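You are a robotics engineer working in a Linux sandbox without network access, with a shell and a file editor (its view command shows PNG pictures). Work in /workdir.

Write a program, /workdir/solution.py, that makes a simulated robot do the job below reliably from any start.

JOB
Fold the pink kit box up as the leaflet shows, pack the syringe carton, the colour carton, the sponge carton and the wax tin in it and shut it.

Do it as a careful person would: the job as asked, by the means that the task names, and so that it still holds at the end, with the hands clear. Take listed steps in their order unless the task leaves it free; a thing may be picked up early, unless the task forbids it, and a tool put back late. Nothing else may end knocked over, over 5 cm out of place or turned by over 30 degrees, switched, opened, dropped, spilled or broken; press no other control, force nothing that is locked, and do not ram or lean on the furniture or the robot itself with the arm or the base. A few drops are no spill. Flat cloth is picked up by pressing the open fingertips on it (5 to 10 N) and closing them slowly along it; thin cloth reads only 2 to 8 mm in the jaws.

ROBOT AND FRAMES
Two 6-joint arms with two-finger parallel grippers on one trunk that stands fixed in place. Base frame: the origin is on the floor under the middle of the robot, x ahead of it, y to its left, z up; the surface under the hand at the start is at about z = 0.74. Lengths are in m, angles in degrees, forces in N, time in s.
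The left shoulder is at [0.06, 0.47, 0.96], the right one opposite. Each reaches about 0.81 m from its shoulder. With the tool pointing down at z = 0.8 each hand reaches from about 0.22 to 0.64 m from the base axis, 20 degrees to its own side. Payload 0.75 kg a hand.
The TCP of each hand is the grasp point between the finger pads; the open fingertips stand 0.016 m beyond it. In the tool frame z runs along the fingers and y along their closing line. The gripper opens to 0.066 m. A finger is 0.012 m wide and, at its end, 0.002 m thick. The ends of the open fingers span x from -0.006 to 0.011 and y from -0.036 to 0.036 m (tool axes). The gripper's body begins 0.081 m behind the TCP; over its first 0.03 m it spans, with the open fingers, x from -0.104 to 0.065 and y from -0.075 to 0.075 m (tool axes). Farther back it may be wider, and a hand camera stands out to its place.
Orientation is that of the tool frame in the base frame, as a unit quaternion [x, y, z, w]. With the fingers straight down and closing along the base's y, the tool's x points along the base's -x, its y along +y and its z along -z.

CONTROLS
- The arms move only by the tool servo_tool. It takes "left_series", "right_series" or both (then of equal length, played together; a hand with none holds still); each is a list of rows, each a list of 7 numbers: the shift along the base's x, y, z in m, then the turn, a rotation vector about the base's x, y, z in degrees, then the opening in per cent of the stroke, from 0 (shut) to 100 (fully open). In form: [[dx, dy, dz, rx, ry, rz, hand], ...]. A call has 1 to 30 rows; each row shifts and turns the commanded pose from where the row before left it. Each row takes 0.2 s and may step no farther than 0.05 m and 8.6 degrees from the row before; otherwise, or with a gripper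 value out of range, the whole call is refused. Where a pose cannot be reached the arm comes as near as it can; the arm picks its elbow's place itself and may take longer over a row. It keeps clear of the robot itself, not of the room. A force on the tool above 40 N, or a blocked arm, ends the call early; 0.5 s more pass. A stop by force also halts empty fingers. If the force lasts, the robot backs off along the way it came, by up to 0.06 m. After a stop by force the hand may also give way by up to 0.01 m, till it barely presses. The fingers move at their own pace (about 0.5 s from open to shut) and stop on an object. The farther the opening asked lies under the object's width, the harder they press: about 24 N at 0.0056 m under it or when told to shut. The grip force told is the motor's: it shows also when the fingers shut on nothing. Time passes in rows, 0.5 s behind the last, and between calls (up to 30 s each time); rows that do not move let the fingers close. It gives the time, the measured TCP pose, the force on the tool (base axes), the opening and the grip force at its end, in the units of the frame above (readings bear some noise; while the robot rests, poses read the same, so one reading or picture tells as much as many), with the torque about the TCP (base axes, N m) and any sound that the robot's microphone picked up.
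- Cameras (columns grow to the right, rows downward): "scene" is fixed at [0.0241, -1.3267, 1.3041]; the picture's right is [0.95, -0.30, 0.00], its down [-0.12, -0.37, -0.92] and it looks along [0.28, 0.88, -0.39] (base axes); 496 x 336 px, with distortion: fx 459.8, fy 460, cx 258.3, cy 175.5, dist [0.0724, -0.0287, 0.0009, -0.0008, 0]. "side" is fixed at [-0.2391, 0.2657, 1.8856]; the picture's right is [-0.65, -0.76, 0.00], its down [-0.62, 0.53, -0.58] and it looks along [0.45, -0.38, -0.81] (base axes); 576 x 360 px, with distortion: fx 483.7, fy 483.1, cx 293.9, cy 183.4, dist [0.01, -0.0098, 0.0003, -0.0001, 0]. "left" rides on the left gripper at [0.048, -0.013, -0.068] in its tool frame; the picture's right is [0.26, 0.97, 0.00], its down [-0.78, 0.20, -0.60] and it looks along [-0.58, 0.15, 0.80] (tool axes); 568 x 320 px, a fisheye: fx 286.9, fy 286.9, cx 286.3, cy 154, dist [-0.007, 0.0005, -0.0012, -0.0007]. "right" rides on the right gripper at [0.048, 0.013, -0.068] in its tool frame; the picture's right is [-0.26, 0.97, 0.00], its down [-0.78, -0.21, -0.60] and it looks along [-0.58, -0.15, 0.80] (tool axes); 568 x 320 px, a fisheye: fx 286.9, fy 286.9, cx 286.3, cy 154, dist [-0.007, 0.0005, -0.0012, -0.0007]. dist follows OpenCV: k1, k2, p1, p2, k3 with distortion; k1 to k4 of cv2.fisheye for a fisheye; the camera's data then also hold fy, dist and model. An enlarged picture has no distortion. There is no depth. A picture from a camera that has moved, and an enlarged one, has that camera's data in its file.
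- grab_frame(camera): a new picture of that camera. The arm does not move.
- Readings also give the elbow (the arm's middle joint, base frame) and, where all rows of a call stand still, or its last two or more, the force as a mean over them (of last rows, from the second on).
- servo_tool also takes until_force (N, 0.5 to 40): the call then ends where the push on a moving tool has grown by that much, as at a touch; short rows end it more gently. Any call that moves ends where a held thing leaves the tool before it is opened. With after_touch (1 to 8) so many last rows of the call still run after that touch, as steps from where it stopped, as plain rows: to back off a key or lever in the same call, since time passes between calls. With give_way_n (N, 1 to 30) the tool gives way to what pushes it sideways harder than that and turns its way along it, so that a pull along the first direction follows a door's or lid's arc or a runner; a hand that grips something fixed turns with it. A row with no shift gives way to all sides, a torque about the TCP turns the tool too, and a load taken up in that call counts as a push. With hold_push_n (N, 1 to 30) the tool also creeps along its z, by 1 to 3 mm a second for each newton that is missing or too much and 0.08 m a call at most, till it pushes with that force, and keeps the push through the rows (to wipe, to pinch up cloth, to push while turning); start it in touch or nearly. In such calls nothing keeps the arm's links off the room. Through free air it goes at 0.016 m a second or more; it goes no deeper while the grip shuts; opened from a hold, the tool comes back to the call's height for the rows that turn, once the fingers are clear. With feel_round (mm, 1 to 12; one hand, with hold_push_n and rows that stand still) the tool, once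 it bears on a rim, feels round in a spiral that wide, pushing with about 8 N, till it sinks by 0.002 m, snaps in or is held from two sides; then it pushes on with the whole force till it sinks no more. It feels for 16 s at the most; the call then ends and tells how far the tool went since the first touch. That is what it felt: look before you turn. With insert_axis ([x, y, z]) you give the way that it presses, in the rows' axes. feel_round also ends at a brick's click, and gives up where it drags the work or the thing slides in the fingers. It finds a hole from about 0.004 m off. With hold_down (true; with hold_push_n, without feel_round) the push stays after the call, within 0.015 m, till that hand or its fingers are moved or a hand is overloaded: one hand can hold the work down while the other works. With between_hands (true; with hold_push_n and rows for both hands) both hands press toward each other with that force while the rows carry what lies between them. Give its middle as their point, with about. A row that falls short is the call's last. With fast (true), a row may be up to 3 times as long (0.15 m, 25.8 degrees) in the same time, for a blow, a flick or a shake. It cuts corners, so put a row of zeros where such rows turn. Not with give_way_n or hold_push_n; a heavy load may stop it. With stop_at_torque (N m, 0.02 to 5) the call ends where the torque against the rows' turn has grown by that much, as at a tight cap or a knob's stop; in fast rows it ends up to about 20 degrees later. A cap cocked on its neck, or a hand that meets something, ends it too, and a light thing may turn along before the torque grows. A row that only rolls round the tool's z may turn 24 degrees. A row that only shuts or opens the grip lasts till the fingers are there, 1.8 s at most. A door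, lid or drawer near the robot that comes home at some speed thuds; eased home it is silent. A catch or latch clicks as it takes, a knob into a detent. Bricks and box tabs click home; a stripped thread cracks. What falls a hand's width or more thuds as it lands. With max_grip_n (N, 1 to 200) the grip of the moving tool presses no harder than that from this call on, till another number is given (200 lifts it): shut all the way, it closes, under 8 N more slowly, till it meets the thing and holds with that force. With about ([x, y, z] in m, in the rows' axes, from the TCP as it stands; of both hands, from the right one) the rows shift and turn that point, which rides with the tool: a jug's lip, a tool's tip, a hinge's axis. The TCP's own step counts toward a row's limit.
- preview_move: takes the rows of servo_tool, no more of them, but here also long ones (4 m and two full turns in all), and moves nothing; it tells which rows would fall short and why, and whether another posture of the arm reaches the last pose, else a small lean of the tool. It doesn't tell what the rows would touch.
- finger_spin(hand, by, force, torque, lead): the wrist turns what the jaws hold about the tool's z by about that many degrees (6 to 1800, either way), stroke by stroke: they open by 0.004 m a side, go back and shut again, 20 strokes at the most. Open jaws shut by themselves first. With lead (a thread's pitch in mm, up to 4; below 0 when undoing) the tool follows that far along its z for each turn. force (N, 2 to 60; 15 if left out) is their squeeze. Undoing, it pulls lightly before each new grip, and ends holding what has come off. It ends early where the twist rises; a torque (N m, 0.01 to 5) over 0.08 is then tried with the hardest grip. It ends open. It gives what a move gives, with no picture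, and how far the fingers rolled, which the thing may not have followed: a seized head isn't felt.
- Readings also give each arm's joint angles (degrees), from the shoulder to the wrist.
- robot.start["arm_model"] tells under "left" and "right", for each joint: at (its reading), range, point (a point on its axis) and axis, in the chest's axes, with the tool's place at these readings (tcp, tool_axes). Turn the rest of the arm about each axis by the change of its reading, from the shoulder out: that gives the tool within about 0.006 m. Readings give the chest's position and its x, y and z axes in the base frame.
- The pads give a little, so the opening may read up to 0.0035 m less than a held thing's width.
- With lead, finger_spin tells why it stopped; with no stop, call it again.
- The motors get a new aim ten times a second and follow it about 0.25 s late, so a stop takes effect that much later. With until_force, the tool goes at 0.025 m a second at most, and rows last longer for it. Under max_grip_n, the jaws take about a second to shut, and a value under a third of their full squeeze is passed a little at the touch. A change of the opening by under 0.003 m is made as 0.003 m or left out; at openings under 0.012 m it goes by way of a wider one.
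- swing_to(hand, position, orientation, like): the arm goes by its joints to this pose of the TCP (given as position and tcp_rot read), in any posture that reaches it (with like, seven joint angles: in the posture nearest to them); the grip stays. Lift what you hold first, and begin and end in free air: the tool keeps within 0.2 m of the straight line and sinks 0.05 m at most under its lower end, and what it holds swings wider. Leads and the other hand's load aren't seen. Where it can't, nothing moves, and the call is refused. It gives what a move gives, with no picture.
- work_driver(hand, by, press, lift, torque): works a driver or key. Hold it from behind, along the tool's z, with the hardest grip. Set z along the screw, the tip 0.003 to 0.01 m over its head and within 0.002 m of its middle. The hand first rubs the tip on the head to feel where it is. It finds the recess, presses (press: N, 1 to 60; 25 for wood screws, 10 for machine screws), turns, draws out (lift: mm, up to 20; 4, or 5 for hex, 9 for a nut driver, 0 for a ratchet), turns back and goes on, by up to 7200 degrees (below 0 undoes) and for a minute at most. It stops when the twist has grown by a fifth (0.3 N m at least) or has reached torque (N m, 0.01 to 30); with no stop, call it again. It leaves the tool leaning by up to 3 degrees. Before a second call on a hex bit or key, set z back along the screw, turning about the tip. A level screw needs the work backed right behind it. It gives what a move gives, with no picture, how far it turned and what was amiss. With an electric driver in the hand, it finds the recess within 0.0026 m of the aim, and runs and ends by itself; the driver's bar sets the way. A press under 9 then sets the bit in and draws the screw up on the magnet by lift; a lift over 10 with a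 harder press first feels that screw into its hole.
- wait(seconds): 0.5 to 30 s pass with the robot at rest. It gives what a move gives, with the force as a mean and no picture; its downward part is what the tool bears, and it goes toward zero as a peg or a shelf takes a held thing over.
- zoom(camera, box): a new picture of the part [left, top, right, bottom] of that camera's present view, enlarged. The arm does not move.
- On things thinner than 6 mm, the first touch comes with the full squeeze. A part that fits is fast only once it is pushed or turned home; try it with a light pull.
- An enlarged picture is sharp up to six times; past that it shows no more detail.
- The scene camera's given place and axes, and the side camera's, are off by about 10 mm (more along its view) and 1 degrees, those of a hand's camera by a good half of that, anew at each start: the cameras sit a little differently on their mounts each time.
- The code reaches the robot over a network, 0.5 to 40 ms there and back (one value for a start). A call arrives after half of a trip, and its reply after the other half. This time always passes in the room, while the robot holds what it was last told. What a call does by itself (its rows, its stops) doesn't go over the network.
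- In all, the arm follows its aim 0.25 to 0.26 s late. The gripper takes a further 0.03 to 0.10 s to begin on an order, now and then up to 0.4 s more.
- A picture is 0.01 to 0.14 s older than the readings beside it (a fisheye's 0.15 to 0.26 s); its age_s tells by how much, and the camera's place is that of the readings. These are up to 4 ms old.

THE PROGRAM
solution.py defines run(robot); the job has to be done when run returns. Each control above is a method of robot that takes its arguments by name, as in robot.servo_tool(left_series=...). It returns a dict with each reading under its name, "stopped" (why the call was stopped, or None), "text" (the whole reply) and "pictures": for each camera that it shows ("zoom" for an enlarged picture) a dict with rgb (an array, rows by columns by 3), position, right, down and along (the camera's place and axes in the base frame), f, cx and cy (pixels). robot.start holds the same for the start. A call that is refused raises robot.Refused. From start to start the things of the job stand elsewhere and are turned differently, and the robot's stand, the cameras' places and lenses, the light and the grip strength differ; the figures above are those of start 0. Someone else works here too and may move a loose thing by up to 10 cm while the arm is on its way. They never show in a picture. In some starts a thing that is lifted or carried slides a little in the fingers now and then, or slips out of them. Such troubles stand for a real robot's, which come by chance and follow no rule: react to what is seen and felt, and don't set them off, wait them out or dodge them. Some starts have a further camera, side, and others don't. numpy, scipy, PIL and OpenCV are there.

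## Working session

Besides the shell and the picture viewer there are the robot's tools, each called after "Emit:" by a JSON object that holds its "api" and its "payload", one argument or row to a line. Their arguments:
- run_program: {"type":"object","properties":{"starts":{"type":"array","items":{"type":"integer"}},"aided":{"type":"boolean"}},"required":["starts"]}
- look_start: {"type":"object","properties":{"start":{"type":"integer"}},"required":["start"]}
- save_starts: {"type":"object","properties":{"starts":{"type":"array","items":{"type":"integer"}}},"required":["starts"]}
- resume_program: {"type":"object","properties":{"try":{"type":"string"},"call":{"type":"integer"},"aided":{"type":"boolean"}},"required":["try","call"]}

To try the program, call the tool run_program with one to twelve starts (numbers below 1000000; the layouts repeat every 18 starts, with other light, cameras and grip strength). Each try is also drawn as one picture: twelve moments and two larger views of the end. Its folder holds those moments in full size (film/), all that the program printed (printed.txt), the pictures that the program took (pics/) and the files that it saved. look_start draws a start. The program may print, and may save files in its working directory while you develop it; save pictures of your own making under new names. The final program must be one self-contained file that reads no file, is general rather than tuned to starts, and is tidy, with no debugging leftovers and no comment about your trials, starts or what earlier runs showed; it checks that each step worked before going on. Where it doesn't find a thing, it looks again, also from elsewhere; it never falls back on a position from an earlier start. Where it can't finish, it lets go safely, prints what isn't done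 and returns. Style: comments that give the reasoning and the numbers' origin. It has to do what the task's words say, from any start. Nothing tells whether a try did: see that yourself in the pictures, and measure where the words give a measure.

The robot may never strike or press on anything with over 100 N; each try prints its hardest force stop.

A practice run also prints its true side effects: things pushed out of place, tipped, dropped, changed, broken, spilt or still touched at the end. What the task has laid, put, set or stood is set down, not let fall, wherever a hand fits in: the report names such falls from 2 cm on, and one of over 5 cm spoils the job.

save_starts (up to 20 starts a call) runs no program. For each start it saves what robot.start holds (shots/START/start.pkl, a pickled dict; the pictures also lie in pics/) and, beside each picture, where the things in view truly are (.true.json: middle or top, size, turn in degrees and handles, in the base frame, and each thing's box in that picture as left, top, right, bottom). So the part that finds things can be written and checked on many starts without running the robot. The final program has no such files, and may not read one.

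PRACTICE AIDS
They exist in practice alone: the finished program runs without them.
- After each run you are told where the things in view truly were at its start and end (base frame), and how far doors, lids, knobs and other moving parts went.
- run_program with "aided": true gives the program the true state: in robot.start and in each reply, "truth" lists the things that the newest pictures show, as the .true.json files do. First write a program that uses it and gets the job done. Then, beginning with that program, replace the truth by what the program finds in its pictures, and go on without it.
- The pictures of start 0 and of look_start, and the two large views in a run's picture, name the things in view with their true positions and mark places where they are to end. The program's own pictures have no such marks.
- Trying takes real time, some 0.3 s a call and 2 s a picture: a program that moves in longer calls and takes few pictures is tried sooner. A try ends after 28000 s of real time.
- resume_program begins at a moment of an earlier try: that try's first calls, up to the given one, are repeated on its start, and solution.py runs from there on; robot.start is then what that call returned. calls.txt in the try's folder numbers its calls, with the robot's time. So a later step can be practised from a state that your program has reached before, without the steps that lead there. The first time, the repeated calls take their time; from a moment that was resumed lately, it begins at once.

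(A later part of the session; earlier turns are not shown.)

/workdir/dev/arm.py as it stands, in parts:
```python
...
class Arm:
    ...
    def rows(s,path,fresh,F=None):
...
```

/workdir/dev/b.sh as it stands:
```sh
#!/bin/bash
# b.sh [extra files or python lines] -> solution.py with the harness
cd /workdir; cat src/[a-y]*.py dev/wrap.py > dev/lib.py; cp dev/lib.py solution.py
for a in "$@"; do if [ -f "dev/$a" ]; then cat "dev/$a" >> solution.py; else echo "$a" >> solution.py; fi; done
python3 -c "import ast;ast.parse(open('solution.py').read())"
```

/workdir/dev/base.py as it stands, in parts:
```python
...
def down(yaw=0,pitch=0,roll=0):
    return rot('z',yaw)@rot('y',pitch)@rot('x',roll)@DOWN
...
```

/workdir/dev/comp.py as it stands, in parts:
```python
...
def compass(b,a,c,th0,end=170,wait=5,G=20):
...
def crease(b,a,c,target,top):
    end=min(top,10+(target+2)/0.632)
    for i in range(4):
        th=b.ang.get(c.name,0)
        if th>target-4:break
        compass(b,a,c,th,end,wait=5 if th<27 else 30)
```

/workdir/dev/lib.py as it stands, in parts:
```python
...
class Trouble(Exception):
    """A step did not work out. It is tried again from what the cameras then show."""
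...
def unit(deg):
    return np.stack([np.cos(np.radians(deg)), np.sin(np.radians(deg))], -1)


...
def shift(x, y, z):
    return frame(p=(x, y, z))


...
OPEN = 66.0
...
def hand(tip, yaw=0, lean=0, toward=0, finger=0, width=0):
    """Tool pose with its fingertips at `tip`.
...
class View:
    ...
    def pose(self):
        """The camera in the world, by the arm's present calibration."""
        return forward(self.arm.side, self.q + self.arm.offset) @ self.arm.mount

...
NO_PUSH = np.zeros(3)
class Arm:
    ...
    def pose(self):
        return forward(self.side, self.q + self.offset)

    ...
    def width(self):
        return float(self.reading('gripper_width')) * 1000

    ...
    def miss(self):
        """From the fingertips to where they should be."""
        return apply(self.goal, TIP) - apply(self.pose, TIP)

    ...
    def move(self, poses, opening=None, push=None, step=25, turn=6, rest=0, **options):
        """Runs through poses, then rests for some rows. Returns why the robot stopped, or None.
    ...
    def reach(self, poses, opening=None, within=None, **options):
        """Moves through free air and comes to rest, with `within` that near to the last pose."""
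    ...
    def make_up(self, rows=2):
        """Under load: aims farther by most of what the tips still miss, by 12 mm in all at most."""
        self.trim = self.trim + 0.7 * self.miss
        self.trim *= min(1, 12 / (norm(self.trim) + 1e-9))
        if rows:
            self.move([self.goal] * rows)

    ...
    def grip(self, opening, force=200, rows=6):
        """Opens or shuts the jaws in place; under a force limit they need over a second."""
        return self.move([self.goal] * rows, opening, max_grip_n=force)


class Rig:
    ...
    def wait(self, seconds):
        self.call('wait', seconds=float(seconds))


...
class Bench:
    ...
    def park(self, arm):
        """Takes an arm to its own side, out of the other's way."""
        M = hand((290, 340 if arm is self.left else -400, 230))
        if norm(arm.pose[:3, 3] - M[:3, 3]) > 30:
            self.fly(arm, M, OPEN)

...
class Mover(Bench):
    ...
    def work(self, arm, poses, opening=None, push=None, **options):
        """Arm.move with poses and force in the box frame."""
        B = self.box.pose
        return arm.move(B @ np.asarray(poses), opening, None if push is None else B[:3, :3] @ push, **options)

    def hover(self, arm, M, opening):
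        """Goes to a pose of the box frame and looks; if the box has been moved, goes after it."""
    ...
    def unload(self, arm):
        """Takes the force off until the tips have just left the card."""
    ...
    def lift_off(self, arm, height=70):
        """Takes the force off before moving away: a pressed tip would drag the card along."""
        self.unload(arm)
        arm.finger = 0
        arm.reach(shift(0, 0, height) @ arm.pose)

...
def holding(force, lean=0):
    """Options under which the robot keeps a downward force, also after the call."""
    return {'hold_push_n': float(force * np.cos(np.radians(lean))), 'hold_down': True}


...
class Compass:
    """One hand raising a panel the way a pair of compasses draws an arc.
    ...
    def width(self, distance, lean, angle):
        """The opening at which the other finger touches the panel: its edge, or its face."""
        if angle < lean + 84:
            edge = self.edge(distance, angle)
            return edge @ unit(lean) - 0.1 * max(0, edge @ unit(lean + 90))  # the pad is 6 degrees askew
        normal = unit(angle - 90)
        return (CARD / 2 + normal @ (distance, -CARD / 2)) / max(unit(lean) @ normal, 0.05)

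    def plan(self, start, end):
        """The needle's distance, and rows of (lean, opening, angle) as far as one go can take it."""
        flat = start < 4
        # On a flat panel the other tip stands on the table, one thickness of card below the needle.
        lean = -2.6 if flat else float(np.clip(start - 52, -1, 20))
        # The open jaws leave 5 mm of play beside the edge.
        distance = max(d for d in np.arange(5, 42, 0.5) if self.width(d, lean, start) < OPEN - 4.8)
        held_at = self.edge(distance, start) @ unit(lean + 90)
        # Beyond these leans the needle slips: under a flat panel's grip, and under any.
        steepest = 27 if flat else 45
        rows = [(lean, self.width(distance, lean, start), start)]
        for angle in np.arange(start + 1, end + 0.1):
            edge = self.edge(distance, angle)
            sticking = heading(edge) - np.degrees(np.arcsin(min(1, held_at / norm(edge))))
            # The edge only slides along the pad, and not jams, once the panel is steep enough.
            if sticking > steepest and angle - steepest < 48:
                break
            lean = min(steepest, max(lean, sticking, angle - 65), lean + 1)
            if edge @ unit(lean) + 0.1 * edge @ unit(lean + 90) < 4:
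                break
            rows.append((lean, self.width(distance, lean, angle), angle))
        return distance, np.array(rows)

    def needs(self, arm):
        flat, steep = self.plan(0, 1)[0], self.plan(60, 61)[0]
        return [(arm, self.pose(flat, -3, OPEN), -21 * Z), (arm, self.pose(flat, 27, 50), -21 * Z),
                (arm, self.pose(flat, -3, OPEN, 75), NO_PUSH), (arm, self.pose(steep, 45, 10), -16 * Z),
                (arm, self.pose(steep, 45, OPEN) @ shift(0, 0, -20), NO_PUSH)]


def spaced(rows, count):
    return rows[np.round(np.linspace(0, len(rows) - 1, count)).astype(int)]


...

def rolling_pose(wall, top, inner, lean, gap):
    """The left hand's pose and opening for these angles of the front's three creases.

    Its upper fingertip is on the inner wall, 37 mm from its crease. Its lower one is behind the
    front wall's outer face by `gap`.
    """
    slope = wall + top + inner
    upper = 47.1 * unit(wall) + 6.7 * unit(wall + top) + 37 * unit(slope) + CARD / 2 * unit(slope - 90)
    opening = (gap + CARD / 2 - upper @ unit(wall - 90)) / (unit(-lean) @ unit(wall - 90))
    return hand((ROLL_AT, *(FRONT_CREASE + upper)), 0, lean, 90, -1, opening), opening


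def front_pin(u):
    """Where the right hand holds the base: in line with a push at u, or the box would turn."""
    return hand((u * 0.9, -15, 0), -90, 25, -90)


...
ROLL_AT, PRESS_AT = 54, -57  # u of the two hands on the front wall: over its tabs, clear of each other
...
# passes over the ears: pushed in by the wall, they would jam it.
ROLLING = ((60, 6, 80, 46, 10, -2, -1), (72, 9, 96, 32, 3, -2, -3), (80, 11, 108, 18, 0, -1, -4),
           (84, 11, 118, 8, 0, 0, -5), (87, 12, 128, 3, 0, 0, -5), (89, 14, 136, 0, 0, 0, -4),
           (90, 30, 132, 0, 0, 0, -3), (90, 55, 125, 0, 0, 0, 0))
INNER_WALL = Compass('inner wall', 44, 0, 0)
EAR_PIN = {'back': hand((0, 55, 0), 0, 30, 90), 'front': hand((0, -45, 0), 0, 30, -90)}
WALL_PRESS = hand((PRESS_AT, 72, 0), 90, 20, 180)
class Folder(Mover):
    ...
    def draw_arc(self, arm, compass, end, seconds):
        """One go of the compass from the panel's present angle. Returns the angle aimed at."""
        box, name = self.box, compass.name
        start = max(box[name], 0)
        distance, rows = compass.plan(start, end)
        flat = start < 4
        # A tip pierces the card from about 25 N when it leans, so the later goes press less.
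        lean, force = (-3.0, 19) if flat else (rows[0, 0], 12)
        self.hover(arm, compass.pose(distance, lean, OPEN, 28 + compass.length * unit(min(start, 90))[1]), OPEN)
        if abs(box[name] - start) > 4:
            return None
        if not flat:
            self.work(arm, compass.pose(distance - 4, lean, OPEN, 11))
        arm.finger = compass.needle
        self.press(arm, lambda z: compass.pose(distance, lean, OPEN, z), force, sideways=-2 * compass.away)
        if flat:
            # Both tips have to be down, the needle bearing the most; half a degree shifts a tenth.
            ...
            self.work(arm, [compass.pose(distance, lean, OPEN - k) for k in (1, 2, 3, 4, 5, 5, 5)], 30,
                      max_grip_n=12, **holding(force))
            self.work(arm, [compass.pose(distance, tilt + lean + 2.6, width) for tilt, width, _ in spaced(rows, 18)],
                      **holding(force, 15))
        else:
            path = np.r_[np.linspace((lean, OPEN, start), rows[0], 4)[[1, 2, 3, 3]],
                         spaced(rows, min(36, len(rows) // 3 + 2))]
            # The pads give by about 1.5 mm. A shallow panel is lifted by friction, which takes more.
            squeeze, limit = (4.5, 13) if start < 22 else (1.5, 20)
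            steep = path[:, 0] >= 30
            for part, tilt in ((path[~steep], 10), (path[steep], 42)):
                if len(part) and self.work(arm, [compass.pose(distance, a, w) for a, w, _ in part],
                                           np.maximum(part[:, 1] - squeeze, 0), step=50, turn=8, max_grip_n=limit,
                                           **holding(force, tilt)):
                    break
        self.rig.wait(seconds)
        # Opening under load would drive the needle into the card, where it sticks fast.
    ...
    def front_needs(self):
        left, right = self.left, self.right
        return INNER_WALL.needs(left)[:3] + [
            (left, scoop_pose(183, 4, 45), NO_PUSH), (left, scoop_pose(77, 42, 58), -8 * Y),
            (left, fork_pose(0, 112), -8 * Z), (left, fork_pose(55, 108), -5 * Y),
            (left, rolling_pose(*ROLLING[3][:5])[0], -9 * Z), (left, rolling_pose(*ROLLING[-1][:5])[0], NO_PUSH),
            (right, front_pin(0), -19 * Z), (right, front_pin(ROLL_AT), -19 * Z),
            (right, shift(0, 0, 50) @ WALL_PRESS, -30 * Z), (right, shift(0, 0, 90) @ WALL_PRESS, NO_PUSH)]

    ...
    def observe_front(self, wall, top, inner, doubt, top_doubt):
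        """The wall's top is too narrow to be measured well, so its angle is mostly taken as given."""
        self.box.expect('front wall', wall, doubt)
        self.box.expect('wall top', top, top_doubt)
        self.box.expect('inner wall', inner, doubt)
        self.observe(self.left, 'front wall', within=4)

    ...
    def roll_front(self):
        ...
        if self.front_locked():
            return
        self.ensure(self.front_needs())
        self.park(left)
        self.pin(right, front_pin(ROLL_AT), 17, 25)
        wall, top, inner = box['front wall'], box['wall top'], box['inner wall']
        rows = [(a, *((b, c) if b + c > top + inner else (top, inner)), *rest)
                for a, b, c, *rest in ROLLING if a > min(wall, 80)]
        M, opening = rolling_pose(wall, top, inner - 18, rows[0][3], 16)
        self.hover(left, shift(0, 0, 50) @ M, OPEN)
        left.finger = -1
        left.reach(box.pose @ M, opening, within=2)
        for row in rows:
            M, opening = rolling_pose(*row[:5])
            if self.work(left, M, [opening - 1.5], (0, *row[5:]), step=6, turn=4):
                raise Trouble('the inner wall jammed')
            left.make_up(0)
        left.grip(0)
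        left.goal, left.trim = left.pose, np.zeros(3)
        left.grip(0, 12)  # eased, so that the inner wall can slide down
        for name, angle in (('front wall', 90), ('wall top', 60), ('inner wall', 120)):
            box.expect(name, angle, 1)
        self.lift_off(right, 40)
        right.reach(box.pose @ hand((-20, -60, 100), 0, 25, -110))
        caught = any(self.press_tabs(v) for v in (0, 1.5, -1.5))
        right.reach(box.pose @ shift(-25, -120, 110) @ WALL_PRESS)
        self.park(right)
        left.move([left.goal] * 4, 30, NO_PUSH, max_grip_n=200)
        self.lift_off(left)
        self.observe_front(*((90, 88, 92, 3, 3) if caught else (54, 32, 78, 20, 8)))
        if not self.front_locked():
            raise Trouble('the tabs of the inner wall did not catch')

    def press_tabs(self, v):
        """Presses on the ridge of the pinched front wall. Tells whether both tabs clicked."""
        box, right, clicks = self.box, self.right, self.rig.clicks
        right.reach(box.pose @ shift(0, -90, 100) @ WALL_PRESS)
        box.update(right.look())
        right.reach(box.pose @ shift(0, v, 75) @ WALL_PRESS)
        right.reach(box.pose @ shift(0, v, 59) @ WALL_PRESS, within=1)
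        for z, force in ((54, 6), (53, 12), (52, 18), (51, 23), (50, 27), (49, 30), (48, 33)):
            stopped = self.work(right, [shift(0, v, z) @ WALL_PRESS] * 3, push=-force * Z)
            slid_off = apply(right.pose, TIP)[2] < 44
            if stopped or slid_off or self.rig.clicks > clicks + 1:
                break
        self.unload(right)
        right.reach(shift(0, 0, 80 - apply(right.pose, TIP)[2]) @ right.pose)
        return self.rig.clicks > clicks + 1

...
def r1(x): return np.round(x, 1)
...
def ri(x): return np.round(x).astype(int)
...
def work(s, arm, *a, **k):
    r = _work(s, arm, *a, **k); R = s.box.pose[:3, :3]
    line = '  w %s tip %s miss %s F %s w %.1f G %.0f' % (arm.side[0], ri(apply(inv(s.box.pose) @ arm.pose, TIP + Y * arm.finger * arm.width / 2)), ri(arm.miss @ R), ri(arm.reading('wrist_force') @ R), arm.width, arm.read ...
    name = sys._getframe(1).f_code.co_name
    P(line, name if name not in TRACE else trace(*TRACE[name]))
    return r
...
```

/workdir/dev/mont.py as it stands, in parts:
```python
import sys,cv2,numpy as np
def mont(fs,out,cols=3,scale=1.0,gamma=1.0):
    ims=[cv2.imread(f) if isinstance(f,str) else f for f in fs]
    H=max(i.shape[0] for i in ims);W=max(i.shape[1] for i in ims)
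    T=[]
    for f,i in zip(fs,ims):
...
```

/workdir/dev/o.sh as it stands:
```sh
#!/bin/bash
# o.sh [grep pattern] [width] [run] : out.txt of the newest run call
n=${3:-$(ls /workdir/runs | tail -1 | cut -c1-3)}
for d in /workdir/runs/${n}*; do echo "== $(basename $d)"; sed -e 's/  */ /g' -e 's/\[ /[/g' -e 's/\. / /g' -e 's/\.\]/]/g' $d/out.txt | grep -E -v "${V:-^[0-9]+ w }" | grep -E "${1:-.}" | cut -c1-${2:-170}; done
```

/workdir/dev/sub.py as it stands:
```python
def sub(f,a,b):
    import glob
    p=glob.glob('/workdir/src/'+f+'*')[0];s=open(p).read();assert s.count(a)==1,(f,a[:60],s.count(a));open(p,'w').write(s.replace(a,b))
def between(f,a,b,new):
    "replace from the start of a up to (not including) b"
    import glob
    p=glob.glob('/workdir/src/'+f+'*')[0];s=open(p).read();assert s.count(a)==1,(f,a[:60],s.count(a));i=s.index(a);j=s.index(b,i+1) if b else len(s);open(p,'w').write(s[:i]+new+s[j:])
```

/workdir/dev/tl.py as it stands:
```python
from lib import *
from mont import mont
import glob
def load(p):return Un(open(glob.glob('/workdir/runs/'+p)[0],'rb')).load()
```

Emit:
{"api": "resume_program", "payload": {
  "try": "064_start4",
  "call": 444,
  "aided": true
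}}

```text
start 4: the program ran to its end; ended at 1476 s after 136 calls; force stops 0; side effects: kit box lid is still touched; picture: runs/065_start4/film.png
truly, at the start (base frame, m): pink kit box middle [0.4, -0.085, 0.741], turned 175.0 degrees; syringe carton middle [0.437, 0.173, 0.749], turned -162.0 degrees; pink kit box inside top [0.4, -0.087, 0.743], turned 175.0 degrees; colour carton middle [0.324, 0.275, 0.749], turned -94.0 degrees; sponge carton middle [0.541, 0.097, 0.749], turned -90.0 degrees; wax tin middle [0.625, 0.196, 0.749], turned 97.0 degrees; pink kit box right side middle [0.285, -0.075, 0.741], turned to 0.0 degrees (shut 90.0, open 0.0); pink kit box right back ear middle [0.277, -0.174, 0.741], turned to 0.0 degrees (shut 90.0, open 0.0); pink kit box back wall middle [0.391, -0.185, 0.741], turned to -0.0 degrees (shut 90.0, open 0.0); pink kit box front wall middle [0.409, 0.014, 0.741], turned to -0.0 degrees (shut 90.0, open 0.0); pink kit box right front ear middle [0.295, 0.027, 0.741], turned to -0.0 degrees (shut 90.0, open 0.0); pink kit box wall top middle [0.412, 0.041, 0.741], turned to -0.0 degrees (shut 90.0, open 0.0); pink kit box left side middle [0.515, -0.096, 0.741], turned to 0.0 degrees (shut 90.0, open 0.0); pink kit box inner wall middle [0.414, 0.068, 0.741], turned to 0.0 degrees (shut 90.0, open 0.0); pink kit box right lid wing middle [0.278, -0.274, 0.741], turned to 0.0 degrees (shut 90.0, open 0.0); pink kit box lid middle [0.383, -0.28, 0.741], turned to 0.0 degrees (shut 90.0, open 0.0)
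truly, at the end (base frame, m): pink kit box middle [0.442, -0.055, 0.991], turned 156.0 degrees; syringe carton middle [0.439, 0.28, 0.749], turned 1.0 degrees; pink kit box inside top [0.442, -0.058, 0.992], turned 156.0 degrees; colour carton middle [0.324, 0.275, 0.749], turned -94.0 degrees; sponge carton middle [0.561, 0.255, 0.749], turned -120.0 degrees; wax tin middle [0.578, 0.14, 0.749], turned 51.0 degrees; pink kit box left lid wing middle [0.356, -0.224, 0.887], turned to 97.8 degrees (shut 90.0, open 0.0); pink kit box lid middle [0.309, -0.192, 0.952], turned to -2.6 degrees (shut 90.0, open 0.0); pink kit box lid flap middle [0.245, -0.254, 0.932], turned to 0.5 degrees (shut 90.0, open 0.0); pink kit box back wall middle [0.375, -0.127, 0.972], turned to -1.4 degrees (shut 90.0, open 0.0); pink kit box left back ear middle [0.438, -0.136, 0.933], turned to 91.5 degrees (shut 90.0, open 0.0); pink kit box right lid wing middle [0.258, -0.173, 1.041], turned to 0.2 degrees (shut 90.0, open 0.0); pink kit box right back ear middle [0.377, -0.109, 1.045], turned to 92.0 degrees (shut 90.0, open 0.0); pink kit box left side middle [0.499, -0.09, 0.924], turned to 90.7 degrees (shut 90.0, open 0.0); pink kit box right side middle [0.413, -0.052, 1.081], turned to 90.6 degrees (shut 90.0, open 0.0); pink kit box inner wall middle [0.503, -0.022, 1.016], turned to 101.4 degrees (shut 90.0, open 0.0)
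truly, parts that move: pink kit box right side turns from 90 (shut) to 0 (open) degrees: 0 at the start, 0 to 90.6 on the way, 90.6 at the end; pink kit box right back ear turns from 90 (shut) to 0 (open) degrees: 0 at the start, 0 to 92.3 on the way, 92 at the end; pink kit box back wall turns from 90 (shut) to 0 (open) degrees: -0 at the start, -1.4 to 0.2 on the way, -1.4 at the end; pink kit box front wall turns from 90 (shut) to 0 (open) degrees: -0 at the start, -0.1 to 90.7 on the way, 89.5 at the end; pink kit box right front ear turns from 90 (shut) to 0 (open) degrees: -0 at the start, -0 to 90.2 on the way, 89.6 at the end; pink kit box wall top turns from 90 (shut) to 0 (open) degrees: -0 at the start, -0 to 79.7 on the way, 77.6 at the end; pink kit box left side turns from 90 (shut) to 0 (open) degrees: 0 at the start, 0 to 90.7 on the way, 90.7 at the end; pink kit box inner wall turns from 90 (shut) to 0 (open) degrees: 0 at the start, 0 to 138.6 on the way, 101.4 at the end
```

```bash
cd /workdir/dev; V='press$|draw_arc$' ./o.sh . 150 | head -90
```

```text
== 065_start4
444 STEP 5 roll_front t=1153 cpu=1
447 see r ok 129/0.85 [396 -23 1] err [-2.6 -1.1 -0.4] fw=55(52) wt=2(5) iw=61(61)?5
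456 see l ok 88/0.79 [396 -24 1] err [-2.6 -1.4 -0.3] fw=55(52) wt=2(5) iw=61(61)?4
460 w l tip [53 72 70] miss [1 1 0] F [-2 2 2] w 50.0 G 0 fw=58 wt=6 iw=80 ns=86 fs=86
462 w l tip [52 57 52] miss [1 0 3] F [-1 2 3] w 40.3 G 1 fw=67 wt=10 iw=102 ns=86 fs=86
464 w l tip [53 50 42] miss [1 0 2] F [-2 2 4] w 34.8 G 1 fw=77 wt=11 iw=112 ns=89 fs=89
466 w l tip [53 48 37] miss [1 1 -1] F [-3 2 8] w 31.8 G 3 fw=82 wt=8 iw=120 ns=90 fs=90
467 ! servo_tool stopped in row 2 (left hand): the held thing left the tool; the commanded pose is now the measured one
469 w l tip [53 52 25] miss [1 0 4] F [3 -6 1] w 26.6 G 2 fw=89 wt=12 iw=134 ns=90 fs=91
471 w l tip [52 54 27] miss [2 1 -3] F [-4 4 7] w 22.6 G 4 fw=90 wt=12 iw=137 ns=90 fs=91
473 w l tip [52 57 27] miss [2 3 -7] F [-5 2 1] w 17.8 G 9 fw=91 wt=15 iw=139 ns=90 fs=91
475 w l tip [53 59 27] miss [1 7 -11] F [-2 -2 10] w 14.8 G 28 fw=91 wt=22 iw=137 ns=90 fs=91
482 see r ok 67/0.76 [399 -19 0] err [-0.7 0.1 -0.3] wt=60(32) iw=120(132) fs=86(91) ns=86(91) nfe=86(90)
489 w r tip [-57 73 57] miss [0 -1 -3] F [-1 -3 12] w 0.0 G 24 fw=91 wt=33 iw=131
491 w r tip [-57 73 56] miss [0 -1 -3] F [1 0 18] w 0.0 G 24 fw=91 wt=34 iw=131
493 w r tip [-57 73 56] miss [0 -1 -4] F [0 2 25] w 0.0 G 23 fw=91 wt=35 iw=130
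495 w r tip [-57 73 56] miss [0 -1 -5] F [1 0 29] w 0.0 G 23 fw=91 wt=37 iw=129
497 w r tip [-57 73 55] miss [0 -1 -5] F [1 -1 32] w 0.0 G 24 fw=91 wt=44 iw=127
498 ! servo_tool heard:click, click
499 w r tip [-57 70 52] miss [0 2 -3] F [2 -1 37] w 0.0 G 23 fw=90 wt=80 iw=101
509 see l ok 166/0.84 [396 -18 0] err [-5.6 0.1 0.2] fw=94(90) wt=88(78)?3 iw=92(101)?3 fs=86(91) ns=86(91) nfe=87(90)
509 STEP 6 fold_wings t=1236 cpu=2
512 see r ok 78/0.73 [400 -21 0] err [-2.3 -2.9 0.2] fs=87(91) ns=86(91)
524 draw_arc fw -0 to 45
526 see r ok 175/0.87 [395 -20 0] err [-2.6 -3.5 -0.3] wt=88(78)?3 fs=86(91) fw=19(18)?11 ns=86(91)
528 see r ok 216/0.86 [395 -20 0] err [-2.7 -3.1 -0 ] fs=88(91) fw=19(18)?10 ns=86(91)
531 see r ok 232/0.89 [396 -20 0] err [-2.3 -3.1 -0.4] fw=93(90) wt=88(78)?3 iw=92(101)?3 fs=88(91) fw=18(18)?8
533 see r ok 180/0.87 [396 -20 0] err [-2.5 -2.9 -0.5] wt=88(78)?3 fs=88(91) fw=18(18)?7
535 see r ok 101/0.80 [395 -21 0] err [-2.9 -4 0 ] fw=18(18)?7
549 draw_arc fw 18 to 158
551 see r ok 200/0.87 [342 -23 1] err [-2.7 -2.2 0.2] wt=88(78)?3 fw=74(37)?10
553 see r ok 269/0.85 [344 -24 1] err [-0.9 -2.9 -0 ] ffe=85(90)?14 fw=40(37)
556 see r ok 218/0.84 [343 -24 1] err [-2.3 -2.4 -0.1] wt=88(78)?3 iw=92(101)?3 ffe=85(90)?14
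559 see r ok 124/0.83 [342 -24 1] err [-2.8 -3.1 0.3] ffe=85(90)?14
568 ! servo_tool stopped in row 3 (right hand): the held thing left the tool; the commanded pose is now the measured one
571 draw_arc fw 38 to 162
573 see r FAIL 28/0.14 [342 -24 1] err [-81.8 -231.2 92.3] lid=1(-3) ffe=85(90)?14 fw=93(98)?12
575 see r FAIL 65/0.25 [342 -24 1] err [-11.6 -5.4 2.3] lid=1(-3) ffe=85(90)?14 fw=93(98)?12
578 see r FAIL 3/0.01 [342 -24 1] err [124.5 -313.8 178.3] lid=1(-3) ffe=85(90)?14 fw=93(98)?12
580 see r FAIL 48/0.21 [342 -24 1] err [-103.6 -12.4 25.3] lid=1(-3) ffe=85(90)?14 fw=93(98)?12
580 EXC ne 2226, in run
 job.attempt(step) if hasattr(job, 'attempt') else step()
 ~~~~^^
 File "solution.py", line 1908, in fold_wings
 self.raise_panel(Compass(name, 39, -205, 90), 91, 97, 170)
 ~~~~~~~~~~~~~~~~^^^^^^^^^^^^^^^^^^^^^^^^^^^^^^^^^^^^^^^^^^
 File "solution.py", line 1685, in raise_panel
 self.observe(arm, name, within=2.5 if reached > 110 else 6)
 ~~~~~~~~~~~~^^^^^^^^^^^^^^^^^^^^^^^^^^^^^^^^^^^^^^^^^^^^^^^
 File "solution.py", line 1141, in observe
 raise Trouble('the %s camera did not make out the %s' % (arm.side, ' and '.join(names) or 'box'))
<run_path>.Trouble: the right camera did not make out the far wing
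```

```bash
cd /workdir/dev; V=xxx ./o.sh . 150 | awk '$1>=536 && $1<=573' | grep -v see; sed -n '/^56[0-9]/p;/^57[0-2]/p' ../runs/065_start4/calls.txt | cut -c1-200; ls ../runs/065_start4/pics | tail -12; cat > t_x.py <<'EOF'
from tl import *
c=Compass('far wing',39,-205,90)
for st in (0,18,28,38,50):
    d,r=c.plan(st,160); print(st,d,r1(r[::12]).tolist())
EOF
python3 t_x.py
```

```text
536 w r tip [97 -206 10] miss [3 1 0] F [-1 0 0] w 65.9 G 0 draw_arc
538 w r tip [60 -206 2] miss [3 1 2] F [3 1 18] w 65.9 G 0 press
539 w r tip [60 -206 2] miss [3 1 1] F [6 2 12] w 65.5 G 0 press
540 w r tip [65 -205 3] miss [-1 0 1] F [-1 -1 14] w 47.0 G 1 draw_arc
541 w r tip [67 -205 5] miss [-12 0 -10] F [10 2 21] w 31.4 G 13 draw_arc
549 draw_arc fw 18 to 158
560 w r tip [92 -204 14] miss [0 -1 -3] F [-1 1 1] w 65.5 G 0 draw_arc
563 w r tip [52 -207 2] miss [3 2 1] F [1 -2 19] w 65.1 G 0 press
564 w r tip [52 -207 2] miss [4 2 1] F [4 0 11] w 65.1 G 0 press
565 w r tip [53 -207 3] miss [2 2 0] F [-6 -5 18] w 42.9 G 1 draw_arc
566 w r tip [54 -206 3] miss [1 1 1] F [2 -1 16] w 9.6 G 0 draw_arc
568 ! servo_tool stopped in row 3 (right hand): the held thing left the tool; the commanded pose is now the measured one
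571 draw_arc fw 38 to 162
560 1394.0 s servo_tool
561 1395.3 s servo_tool
562 1396.6 s servo_tool
563 1398.2 s servo_tool
564 1399.5 s servo_tool
565 1404.3 s servo_tool
566 1410.2 s servo_tool
567 1440.8 s wait
568 1442.2 s servo_tool
569 1442.9 s servo_tool
570 1446.0 s servo_tool
571 1448.2 s servo_tool
572 1452.5 s servo_tool
615_right.json
615_right.png
618_right.json
618_right.png
633_right.json
633_right.png
635_right.json
635_right.png
638_right.json
638_right.png
640_right.json
640_right.png
0 22.0 [[-2.6, 61.1, 0.0], [5.1, 60.7, 12.0], [12.8, 59.7, 24.0], [20.6, 58.1, 36.0]]
18 24.5 [[-1.0, 60.9, 18.0], [6.2, 59.5, 30.0], [13.4, 57.4, 42.0], [20.6, 54.8, 54.0], [27.8, 51.5, 66.0], [35.0, 47.7, 78.0], [42.3, 43.5, 90.0], [45.0, 37.4, 102.0], [45.0, 29.9, 114.0], [45.0, 21.9, 126.0], [45.0, 16.8, 138.0], [45.0, 12.9, 150.0]]
28 27.5 [[-1.0, 60.7, 28.0], [5.6, 58.6, 40.0], [12.2, 55.8, 52.0], [18.5, 52.4, 64.0], [24.8, 48.3, 76.0], [30.8, 43.6, 88.0], [36.6, 38.3, 100.0], [45.0, 33.5, 112.0], [45.0, 25.5, 124.0], [45.0, 19.5, 136.0], [45.0, 15.2, 148.0], [45.0, 10.5, 160.0]]
38 32.0 [[-1.0, 61.0, 38.0], [4.8, 58.1, 50.0], [10.3, 54.3, 62.0], [15.5, 49.9, 74.0], [21.0, 45.0, 86.0], [33.0, 42.3, 98.0], [45.0, 38.3, 110.0], [45.0, 30.4, 122.0], [45.0, 23.5, 134.0], [45.0, 18.5, 146.0], [45.0, 13.1, 158.0]]
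50 38.0 [[-1.0, 60.9, 50.0], [3.6, 56.7, 62.0], [9.0, 52.4, 74.0], [21.0, 50.8, 86.0], [33.0, 47.6, 98.0], [45.0, 43.0, 110.0], [45.0, 35.1, 122.0], [45.0, 27.8, 134.0], [45.0, 21.9, 146.0], [45.0, 15.6, 158.0]]
```

View /workdir/runs/065_start4/film.png

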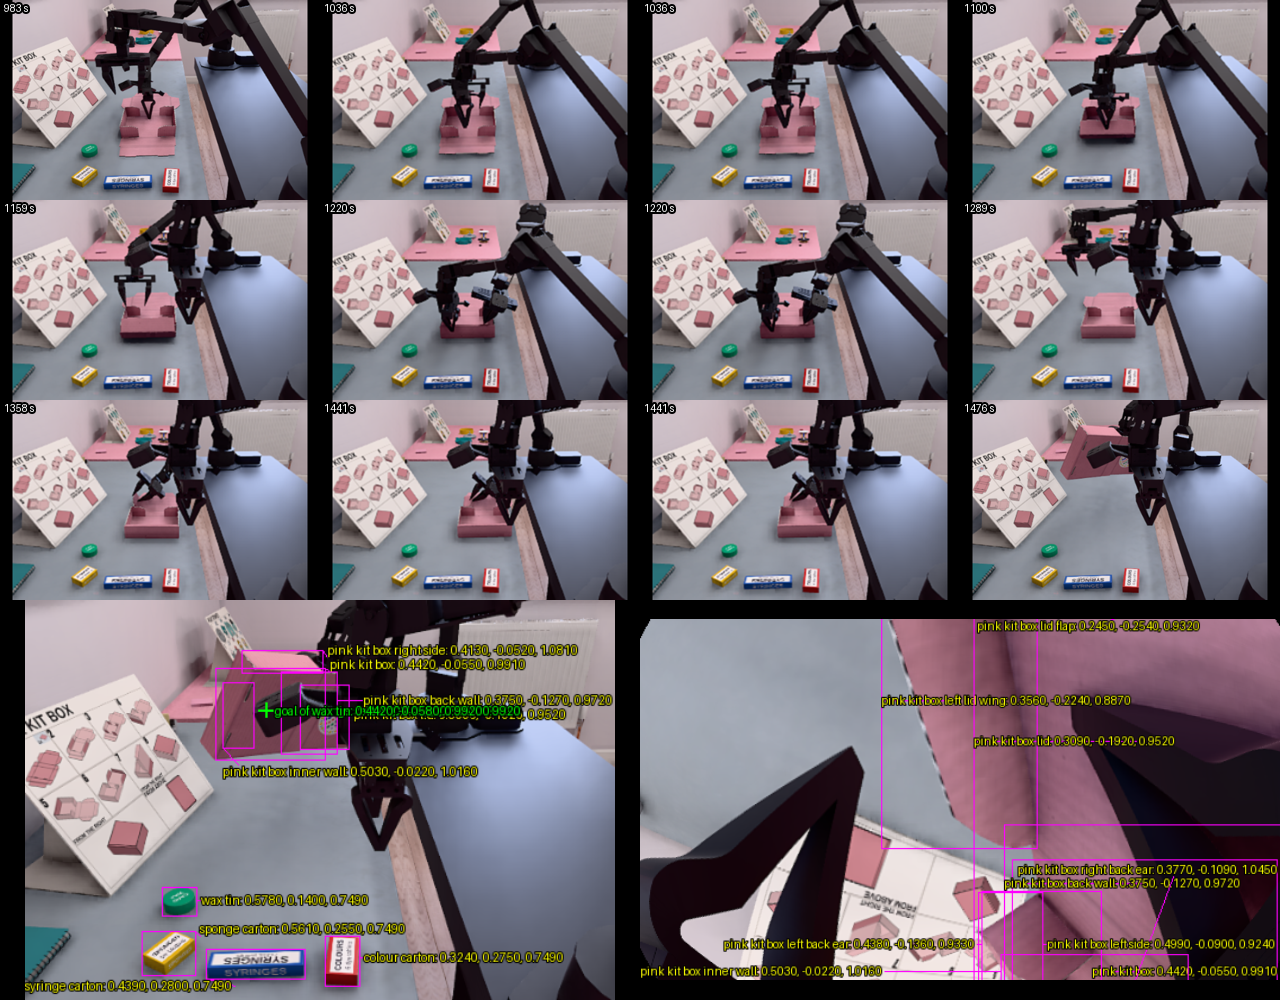

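```bash
cd /workdir/dev; cat > /tmp/e.py <<'EOF'
from sub import *
between('h_',"        # Beyond these leans","        rows = [(lean, self.width",'''        # Beyond 27 degrees the needle slips under a flat panel's grip, and beyond 45 under any.
        steepest = 27 if flat else 45 if start < 45 else 32
''')
between('h_',"            if sticking > steepest and","            rows.append((lean",'''            if sticking > steepest and angle - steepest < 60:
                break
            lean = min(steepest, max(lean, sticking, angle - 65), lean + 1)
            # Below 12 mm the jaws move by way of a wider opening, which would stab the card.
            if self.width(distance, lean, angle) < 14.5:
                break
''')
between('h_',"        flat, steep = self.plan(0, 1)","def spaced",'''        flat, middle, steep = (self.plan(start, 0)[0] for start in (0, 30, 60))
        return [(arm, self.pose(flat, -3, OPEN), -21 * Z), (arm, self.pose(flat, 27, 50), -21 * Z),
                (arm, self.pose(flat, -3, OPEN, 75), NO_PUSH), (arm, self.pose(middle, 45, 15), -13 * Z),
                (arm, self.pose(steep, 32, 15), -16 * Z),
                (arm, self.pose(middle, 45, OPEN) @ shift(0, 0, -20), NO_PUSH)]


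''')
sub('h_','''        # A tip pierces the card from about 25 N when it leans, so the later goes press less.
        lean, force = (-3.0, 19) if flat else (rows[0, 0], 12)
''','''        lean, force = (-3.0, 19) if flat else (rows[0, 0], 17 if start < 45 else 13)
''')
between('h_',"            squeeze, limit = (4.5","        arm.finger = 0\n        arm.reach([arm.pose",'''            squeeze, limit = (4.5, 10) if start < 22 else (1.5, 15)
            # A leaning tip pierces the card from about 25 N, so it presses less as the lean grows.
            for low, high, most in ((-5, 20, force), (20, 33, 13), (33, 46, 9)):
                part = path[(low <= path[:, 0]) & (path[:, 0] < high)]
                if len(part) and self.work(arm, [compass.pose(distance, a, w) for a, w, _ in part],
                                           part[:, 1] - squeeze, (1 - most) * Z, step=50, turn=8, max_grip_n=limit,
                                           **holding(most, part[-1, 0])):
                    break
        self.rig.wait(seconds)
        # Opening under load would drive the needle into the card, where it sticks fast.
        self.unload(arm)
        was, clear = arm.width, shift(0, 0, 3) @ arm.goal
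        arm.move([clear] * 2)
        widths = np.linspace(was, OPEN, int((OPEN - was) / 5) + 2)[1:]
        arm.move([clear @ shift(0, -compass.needle * (w - was) / 2, 0) for w in widths], widths, max_grip_n=200)
''')
# the roll
sub('h_','def rolling_pose(wall, top, inner, lean, gap):','def rolling_pose(wall, top, inner, along, lean, gap):')
sub('h_','''on the inner wall, 37 mm from its crease. Its lower one is behind the
    front wall's outer face by `gap`.''','''on the inner wall, `along` from its crease. Its lower one is behind the
    front wall's outer face by `gap`.''')
sub('h_','+ 37 * unit(slope)','+ along * unit(slope)')
between('h_','ROLLING = (','INNER_WALL =','''ROLLING = ((60, 6, 80, 37, 46, 10, -2, -1), (72, 9, 96, 37, 32, 3, -2, -3), (80, 11, 108, 37, 18, 0, -1, -4),
           (84, 11, 118, 38, 8, 0, 0, -4), (87, 12, 128, 39, 3, 0, 0, -4), (89, 13, 136, 41, 0, 0, 0, -4))
''')
sub('h_','rolling_pose(*ROLLING[3][:5])[0], -9 * Z), (left, rolling_pose(*ROLLING[-1][:5])[0], NO_PUSH),','rolling_pose(*ROLLING[3][:6])[0], -9 * Z), (left, pinch_pose(10), -9 * Z),')
sub('h_','def front_pin(u)','''def pinch_pose(opening):
    """The left hand low astride the upright front wall, its outer finger on the wall."""
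    return hand((ROLL_AT, 78.1, 18), 0, 0, 90, 1, opening)


def front_pin(u)''')
between('h_','        M, opening = rolling_pose(wall, top, inner - 18','        left.goal, left.trim = left.pose','''        M, opening = rolling_pose(wall, top, inner - 18, 37, rows[0][4], 16)
        self.hover(left, shift(0, 0, 50) @ M, OPEN)
        left.finger = -1
        left.reach(box.pose @ M, opening, within=2)
        for row in rows:
            M, opening = rolling_pose(*row[:6])
            if self.work(left, M, [opening - 1.5], (0, *row[6:]), step=6, turn=4):
                raise Trouble('the inner wall jammed')
            left.make_up(0)
        left.finger = 0
        for _ in range(4):
            # The pinch must be low to have leverage, and the jaws only slide down while they are slack.
            self.work(left, [pinch_pose(24)] * 3, 24, -3 * Z)
            for _ in range(4):
                if left.miss[2] < -1.5:
                    left.make_up(3)
            self.work(left, [pinch_pose(w) for w in (20, 16, 12, 10, 10, 10, 10)], [18, 13] + [0] * 5, NO_PUSH)
            if left.width < 10.5:  # three layers of card
                break
''')
between('h_','        caught = any(','        self.observe_front(*((90','''        caught = any(self.press_tabs(v) for v in (0, 1.5, -1.5))
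        right.reach(box.pose @ shift(-25, -120, 110) @ WALL_PRESS)
        self.park(right)
        left.grip(30)
        self.lift_off(left)
''')
sub('h_','''        self.unload(right)
        right.reach(shift(0, 0, 80''','''        if self.rig.clicks > clicks + 1:
            # The slots now hold the inner wall, and without the pinch it goes all the way down.
            self.left.grip(30)
            self.work(right, [shift(0, v + 1, 49) @ WALL_PRESS] * 4, push=-28 * Z)
            self.rig.wait(20)
        self.unload(right)
        right.reach(shift(0, 0, 80''')
EOF
PYTHONPATH=. python3 /tmp/e.py; ./b.sh 'LAST=6' "RESUME='/workdir/runs/064_start4/s5.pkl'" "F3=('front wall','wall top','inner wall');TRACE={'roll_front':F3,'press_tabs':F3}"; cat > t_x.py <<'EOF'
from tl import *
for c in (Compass('far wing',39,-205,90),Compass('far side',46.7,0,90),Compass('flap',37.5,0,0)):
  for st in (0,9,18,24,28,38,50,70,90):
    d,r=c.plan(st,170); print(st,d,ri(r[-1]),end='|')
  print()
EOF
python3 t_x.py
```

```text
0 22.0 [27 56 45]|9 22.5 [45 47 80]|18 24.5 [45 42 94]|24 26.5 [ 45  15 148]|28 27.5 [ 45  15 149]|38 32.0 [ 45  15 155]|50 38.0 [ 32  15 163]|70 40.0 [ 32  15 164]|90 41.5 [ 32  15 165]|
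0 14.0 [27 58 38]|9 15.0 [45 53 68]|18 17.5 [44 49 80]|24 19.5 [45 45 90]|28 21.5 [45 41 98]|38 26.5 [ 45  15 148]|50 34.0 [ 32  15 160]|70 35.5 [ 32  15 161]|90 41.5 [ 32  15 165]|
0 23.5 [27 56 47]|9 24.0 [45 46 83]|18 26.0 [45 40 98]|24 27.5 [ 45  15 149]|28 29.0 [ 45  15 151]|38 33.0 [ 45  15 156]|50 39.0 [ 32  15 164]|70 40.5 [ 32  15 164]|90 41.5 [ 32  15 165]|
```

Emit:
{"api": "resume_program", "payload": {
  "try": "064_start4",
  "call": 444,
  "aided": true
}}

```text
start 4: the program ran to its end; ended at 1652 s after 214 calls; force stops 0; side effects: kit box lid is still touched; picture: runs/066_start4/film.png
truly, at the start (base frame, m): pink kit box middle [0.4, -0.085, 0.741], turned 175.0 degrees; syringe carton middle [0.437, 0.173, 0.749], turned -162.0 degrees; pink kit box inside top [0.4, -0.087, 0.743], turned 175.0 degrees; colour carton middle [0.324, 0.275, 0.749], turned -94.0 degrees; sponge carton middle [0.541, 0.097, 0.749], turned -90.0 degrees; wax tin middle [0.625, 0.196, 0.749], turned 97.0 degrees; pink kit box right side middle [0.285, -0.075, 0.741], turned to 0.0 degrees (shut 90.0, open 0.0); pink kit box right back ear middle [0.277, -0.174, 0.741], turned to 0.0 degrees (shut 90.0, open 0.0); pink kit box back wall middle [0.391, -0.185, 0.741], turned to -0.0 degrees (shut 90.0, open 0.0); pink kit box front wall middle [0.409, 0.014, 0.741], turned to -0.0 degrees (shut 90.0, open 0.0); pink kit box right front ear middle [0.295, 0.027, 0.741], turned to -0.0 degrees (shut 90.0, open 0.0); pink kit box wall top middle [0.412, 0.041, 0.741], turned to -0.0 degrees (shut 90.0, open 0.0); pink kit box left side middle [0.515, -0.096, 0.741], turned to 0.0 degrees (shut 90.0, open 0.0); pink kit box inner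 wall middle [0.414, 0.068, 0.741], turned to 0.0 degrees (shut 90.0, open 0.0); pink kit box right lid wing middle [0.278, -0.274, 0.741], turned to 0.0 degrees (shut 90.0, open 0.0); pink kit box lid middle [0.383, -0.28, 0.741], turned to 0.0 degrees (shut 90.0, open 0.0)
truly, at the end (base frame, m): pink kit box middle [0.435, -0.17, 1.005], turned 111.0 degrees; syringe carton middle [0.439, 0.28, 0.749], turned 1.0 degrees; pink kit box inside top [0.433, -0.17, 1.006], turned 111.0 degrees; colour carton middle [0.324, 0.275, 0.749], turned -94.0 degrees; sponge carton middle [0.561, 0.255, 0.749], turned -120.0 degrees; wax tin middle [0.578, 0.14, 0.749], turned 51.0 degrees; pink kit box right lid wing middle [0.266, -0.253, 0.893], turned to 76.4 degrees (shut 90.0, open 0.0); pink kit box lid middle [0.296, -0.301, 0.966], turned to -2.4 degrees (shut 90.0, open 0.0); pink kit box lid flap middle [0.233, -0.363, 0.947], turned to 0.1 degrees (shut 90.0, open 0.0); pink kit box back wall middle [0.362, -0.236, 0.986], turned to -1.6 degrees (shut 90.0, open 0.0); pink kit box right back ear middle [0.356, -0.174, 0.945], turned to 92.0 degrees (shut 90.0, open 0.0); pink kit box left lid wing middle [0.295, -0.33, 1.048], turned to 97.0 degrees (shut 90.0, open 0.0); pink kit box left back ear middle [0.378, -0.232, 1.059], turned to 91.6 degrees (shut 90.0, open 0.0); pink kit box right side middle [0.404, -0.115, 0.935], turned to 91.0 degrees (shut 90.0, open 0.0); pink kit box left side middle [0.435, -0.196, 1.096], turned to 91.1 degrees (shut 90.0, open 0.0); pink kit box inner wall middle [0.471, -0.11, 1.029], turned to 91.5 degrees (shut 90.0, open 0.0)
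truly, parts that move: pink kit box right side turns from 90 (shut) to 0 (open) degrees: 0 at the start, 0 to 91 on the way, 91 at the end; pink kit box right back ear turns from 90 (shut) to 0 (open) degrees: 0 at the start, 0 to 92.2 on the way, 92 at the end; pink kit box back wall turns from 90 (shut) to 0 (open) degrees: -0 at the start, -1.6 to 1.1 on the way, -1.6 at the end; pink kit box front wall turns from 90 (shut) to 0 (open) degrees: -0 at the start, -0 to 90.7 on the way, 89.4 at the end; pink kit box right front ear turns from 90 (shut) to 0 (open) degrees: -0 at the start, -0 to 90.1 on the way, 89.6 at the end; pink kit box wall top turns from 90 (shut) to 0 (open) degrees: -0 at the start, -0 to 89.1 on the way, 87.6 at the end; pink kit box left side turns from 90 (shut) to 0 (open) degrees: 0 at the start, 0 to 91.1 on the way, 91.1 at the end; pink kit box inner wall turns from 90 (shut) to 0 (open) degrees: 0 at the start, 0 to 139.3 on the way, 91.5 at the end
```

```bash
cd /workdir/dev; V='press$' ./o.sh . 130 | awk '$2!="see" || p!="see"{if(l)print l; print; l=""} $2=="see"&&p=="see"{l=$0} {p=$2}' | head -100
```

```text
== 066_start4
444 STEP 5 roll_front t=1153 cpu=0
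447 see r ok 125/0.85 [396 -23 1] err [-2.7 -0.8 -0.4] fw=55(52) wt=2(5) iw=61(61)?5
455 see l ok 91/0.81 [397 -23 0] err [-3 -2.2 -0.5] fw=55(52) wt=2(5) iw=61(61)?4
458 w l tip [53 72 70] miss [1 2 0] F [-2 2 2] w 50.0 G 1 fw=58 wt=6 iw=80
460 w l tip [53 58 53] miss [1 -1 3] F [0 2 3] w 40.3 G 1 fw=66 wt=10 iw=102
462 w l tip [53 51 42] miss [1 -1 2] F [-2 3 3] w 34.8 G 0 fw=76 wt=11 iw=112
464 w l tip [53 48 37] miss [0 0 -2] F [-4 2 6] w 32.9 G 3 fw=81 wt=10 iw=117
465 ! servo_tool stopped in row 2 (left hand): the held thing left the tool; the commanded pose is now the measured one
467 w l tip [53 50 24] miss [1 1 3] F [4 -6 2] w 27.8 G 2 fw=89 wt=12 iw=132
469 w l tip [53 53 26] miss [1 0 -5] F [-4 5 8] w 24.8 G 2 fw=89 wt=12 iw=135
471 w l tip [57 66 22] miss [-3 0 -4] F [-2 2 9] w 24.1 G 1 fw=90 wt=12 iw=139
476 w l tip [54 71 19] miss [0 2 -1] F [3 -5 -3] w 12.6 G 21 fw=91 wt=39 iw=130
478 w l tip [52 71 15] miss [2 -5 3] F [-3 7 9] w 24.1 G 1 fw=91 wt=31 iw=131
480 w l tip [52 73 14] miss [2 0 4] F [6 -9 -2] w 9.6 G 22 fw=91 wt=51 iw=125
486 see r ok 75/0.77 [396 -17 1] err [-1.6 -1.1 -0.4] fs=86(91) ns=86(91) nfe=86(90)
493 w r tip [-58 72 55] miss [1 0 -1] F [0 1 14] w 0.0 G 23 fw=91 wt=59 iw=120
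495 w r tip [-58 72 55] miss [1 0 -2] F [0 2 18] w 0.0 G 24 fw=90 wt=60 iw=120
497 w r tip [-58 72 55] miss [1 0 -3] F [0 -1 24] w 0.0 G 23 fw=90 wt=60 iw=119
499 w r tip [-58 72 55] miss [1 0 -4] F [-1 0 31] w 0.0 G 24 fw=90 wt=61 iw=119
501 w r tip [-58 72 54] miss [1 0 -4] F [1 2 34] w 0.0 G 24 fw=90 wt=70 iw=110
502 ! servo_tool heard:click, click
503 w r tip [-58 72 52] miss [1 0 -3] F [1 1 38] w 0.0 G 24 fw=90 wt=81 iw=100
506 w r tip [-58 71 51] miss [1 2 -2] F [1 0 35] w 0.0 G 23 fw=90 wt=89 iw=91
518 see l ok 117/0.79 [392 -16 2] err [-6.8 0 -0.2] fs=86(91) ns=86(91) nfe=87(90)
518 STEP 6 fold_wings t=1262 cpu=1
521 see r ok 79/0.75 [396 -19 2] err [-2.6 -3.1 -0.5] fs=87(91) ns=86(91)
528 w r tip [63 -206 2] miss [2 1 1] F [2 0 12] w 65.9 G 0 draw_arc
529 w r tip [63 -206 2] miss [2 1 1] F [1 -1 17] w 65.9 G 0 draw_arc
530 w r tip [63 -206 2] miss [1 1 1] F [3 -1 19] w 62.2 G 10 draw_arc
531 w r tip [66 -206 3] miss [9 1 6] F [-4 -2 19] w 32.2 G 0 draw_arc
536 draw_arc fw -0 to 45
538 see r ok 168/0.86 [400 -19 2] err [-2.5 -3.5 -0.2] fs=86(91) fw=17(12)?10 ns=86(91)
547 see r ok 85/0.76 [400 -19 2] err [-2.2 -3.6 -0.1] fw=14(12)?6 ns=88(91)
548 w r tip [98 -206 10] miss [3 1 1] F [-3 -2 0] w 65.9 G 0 draw_arc
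553 w r tip [61 -207 3] miss [3 2 0] F [4 1 7] w 54.8 G 5 draw_arc
554 w r tip [65 -207 3] miss [0 2 1] F [-3 0 14] w 47.0 G 2 draw_arc
555 w r tip [65 -207 3] miss [0 2 1] F [2 0 10] w 41.4 G 0 draw_arc
561 draw_arc fw 14 to 87
563 see r ok 228/0.90 [393 -17 0] err [-2.7 -1.8 -0.4] fw=43(26)?10 ns=88(91)
571 see r ok 124/0.82 [393 -18 0] err [-3.1 -3.2 0 ] ffe=79(-)?10 fw=31(26)?5
572 w r tip [93 -204 14] miss [1 -1 -4] F [-1 -1 0] w 65.9 G 0 draw_arc
578 w r tip [60 -206 2] miss [-2 1 1] F [1 -1 18] w 48.8 G 3 draw_arc
579 w r tip [63 -205 3] miss [-5 1 0] F [-1 0 15] w 39.2 G 0 draw_arc
580 w r tip [63 -206 3] miss [-4 1 1] F [4 1 12] w 11.8 G 0 draw_arc
585 draw_arc fw 31 to 152
587 see r ok 182/0.90 [382 -10 -4] err [-1.9 -2.4 -0.2] ffe=77(-)?8 fw=80(80)
589 see r ok 130/0.83 [381 -10 -4] err [-2.7 -2.3 -0.1] ffe=77(90)?8
590 w r tip [79 -207 23] miss [1 2 0] F [0 0 1] w 65.9 G 0 draw_arc
598 w r tip [48 -203 3] miss [-2 -2 0] F [1 0 15] w 15.5 G 0 draw_arc
603 draw_arc fw 80 to 162
605 see r ok 153/0.88 [380 -10 -5] err [-1.9 -2.5 -0.2] ffe=76(-)?7 fw=96(97)
605 best_place [380 -30 0] room 18
608 see l ok 64/0.69 [383 -8 -6] err [0.9 0.6 -0.6] ffe=76(-)?7 ns=88(91) nfe=86(90)
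618 see l ok 181/0.85 [378 -32 0] err [-4 -3.4 -0.1] ffe=79(-)?5 ns=88(91) nfe=86(90)
618 carry [378, -32, 0]
621 see r ok 92/0.80 [380 -30 0] err [-1.9 -1.1 -0.4] ffe=79(-)?5 ns=88(91) nfe=86(90)
625 w r tip [-65 -206 2] miss [0 1 0] F [1 1 18] w 65.5 G 0 draw_arc
626 w r tip [-65 -207 2] miss [0 1 1] F [-2 -1 20] w 65.9 G 0 draw_arc
627 w r tip [-65 -207 2] miss [0 1 1] F [-4 -1 20] w 60.3 G 11 draw_arc
628 w r tip [-67 -207 3] miss [1 2 0] F [-6 -1 23] w 53.6 G 10 draw_arc
633 draw_arc nw 0 to 45
635 see r ok 406/0.90 [381 -31 0] err [-2.4 -1.8 -0.6] ffe=79(-)?5 nfe=86(90) nw=23(23)?4
637 see r ok 156/0.84 [381 -31 0] err [-1.8 -2.3 -0.5] ffe=79(-)?5 nfe=86(90)
638 w r tip [-98 -205 10] miss [0 0 0] F [0 1 1] w 65.9 G 0 draw_arc
642 w r tip [-61 -206 3] miss [-1 1 0] F [1 -2 19] w 53.3 G 2 draw_arc
643 w r tip [-62 -206 3] miss [1 1 0] F [-2 -2 13] w 44.8 G 0 draw_arc
644 w r tip [-71 -205 4] miss [9 0 0] F [-6 -1 13] w 11.5 G 0 draw_arc
649 draw_arc nw 23 to 147
651 see r FAIL 36/0.12 [381 -31 0] err [-225.7 -87.8 90.5] lid=1(-3) ffe=79(-)?5 nfe=86(90) nw=84(76)?12
658 see r FAIL 16/0.07 [381 -31 0] err [-148.7 -0.5 69.5] lid=1(-2) ffe=79(-)?5 nfe=86(90) nw=84(76)?12
658 EXC e 2246, in run
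 job.attempt(step) if hasattr(job, 'attempt') else step()
 ~~~~^^
 File "solution.py", line 1928, in fold_wings
 self.raise_panel(Compass(name, 39, -205, 90), 91, 97, 170)
 ~~~~~~~~~~~~~~~~^^^^^^^^^^^^^^^^^^^^^^^^^^^^^^^^^^^^^^^^^^
 File "solution.py", line 1691, in raise_panel
 self.observe(arm, name, within=2.5 if reached > 110 else 6)
 ~~~~~~~~~~~~^^^^^^^^^^^^^^^^^^^^^^^^^^^^^^^^^^^^^^^^^^^^^^^
 File "solution.py", line 1141, in observe
 raise Trouble('the %s camera did not make out the %s' % (arm.side, ' and '.join(names) or 'box'))
<run_path>.Trouble: the right camera did not make out the near wing
```

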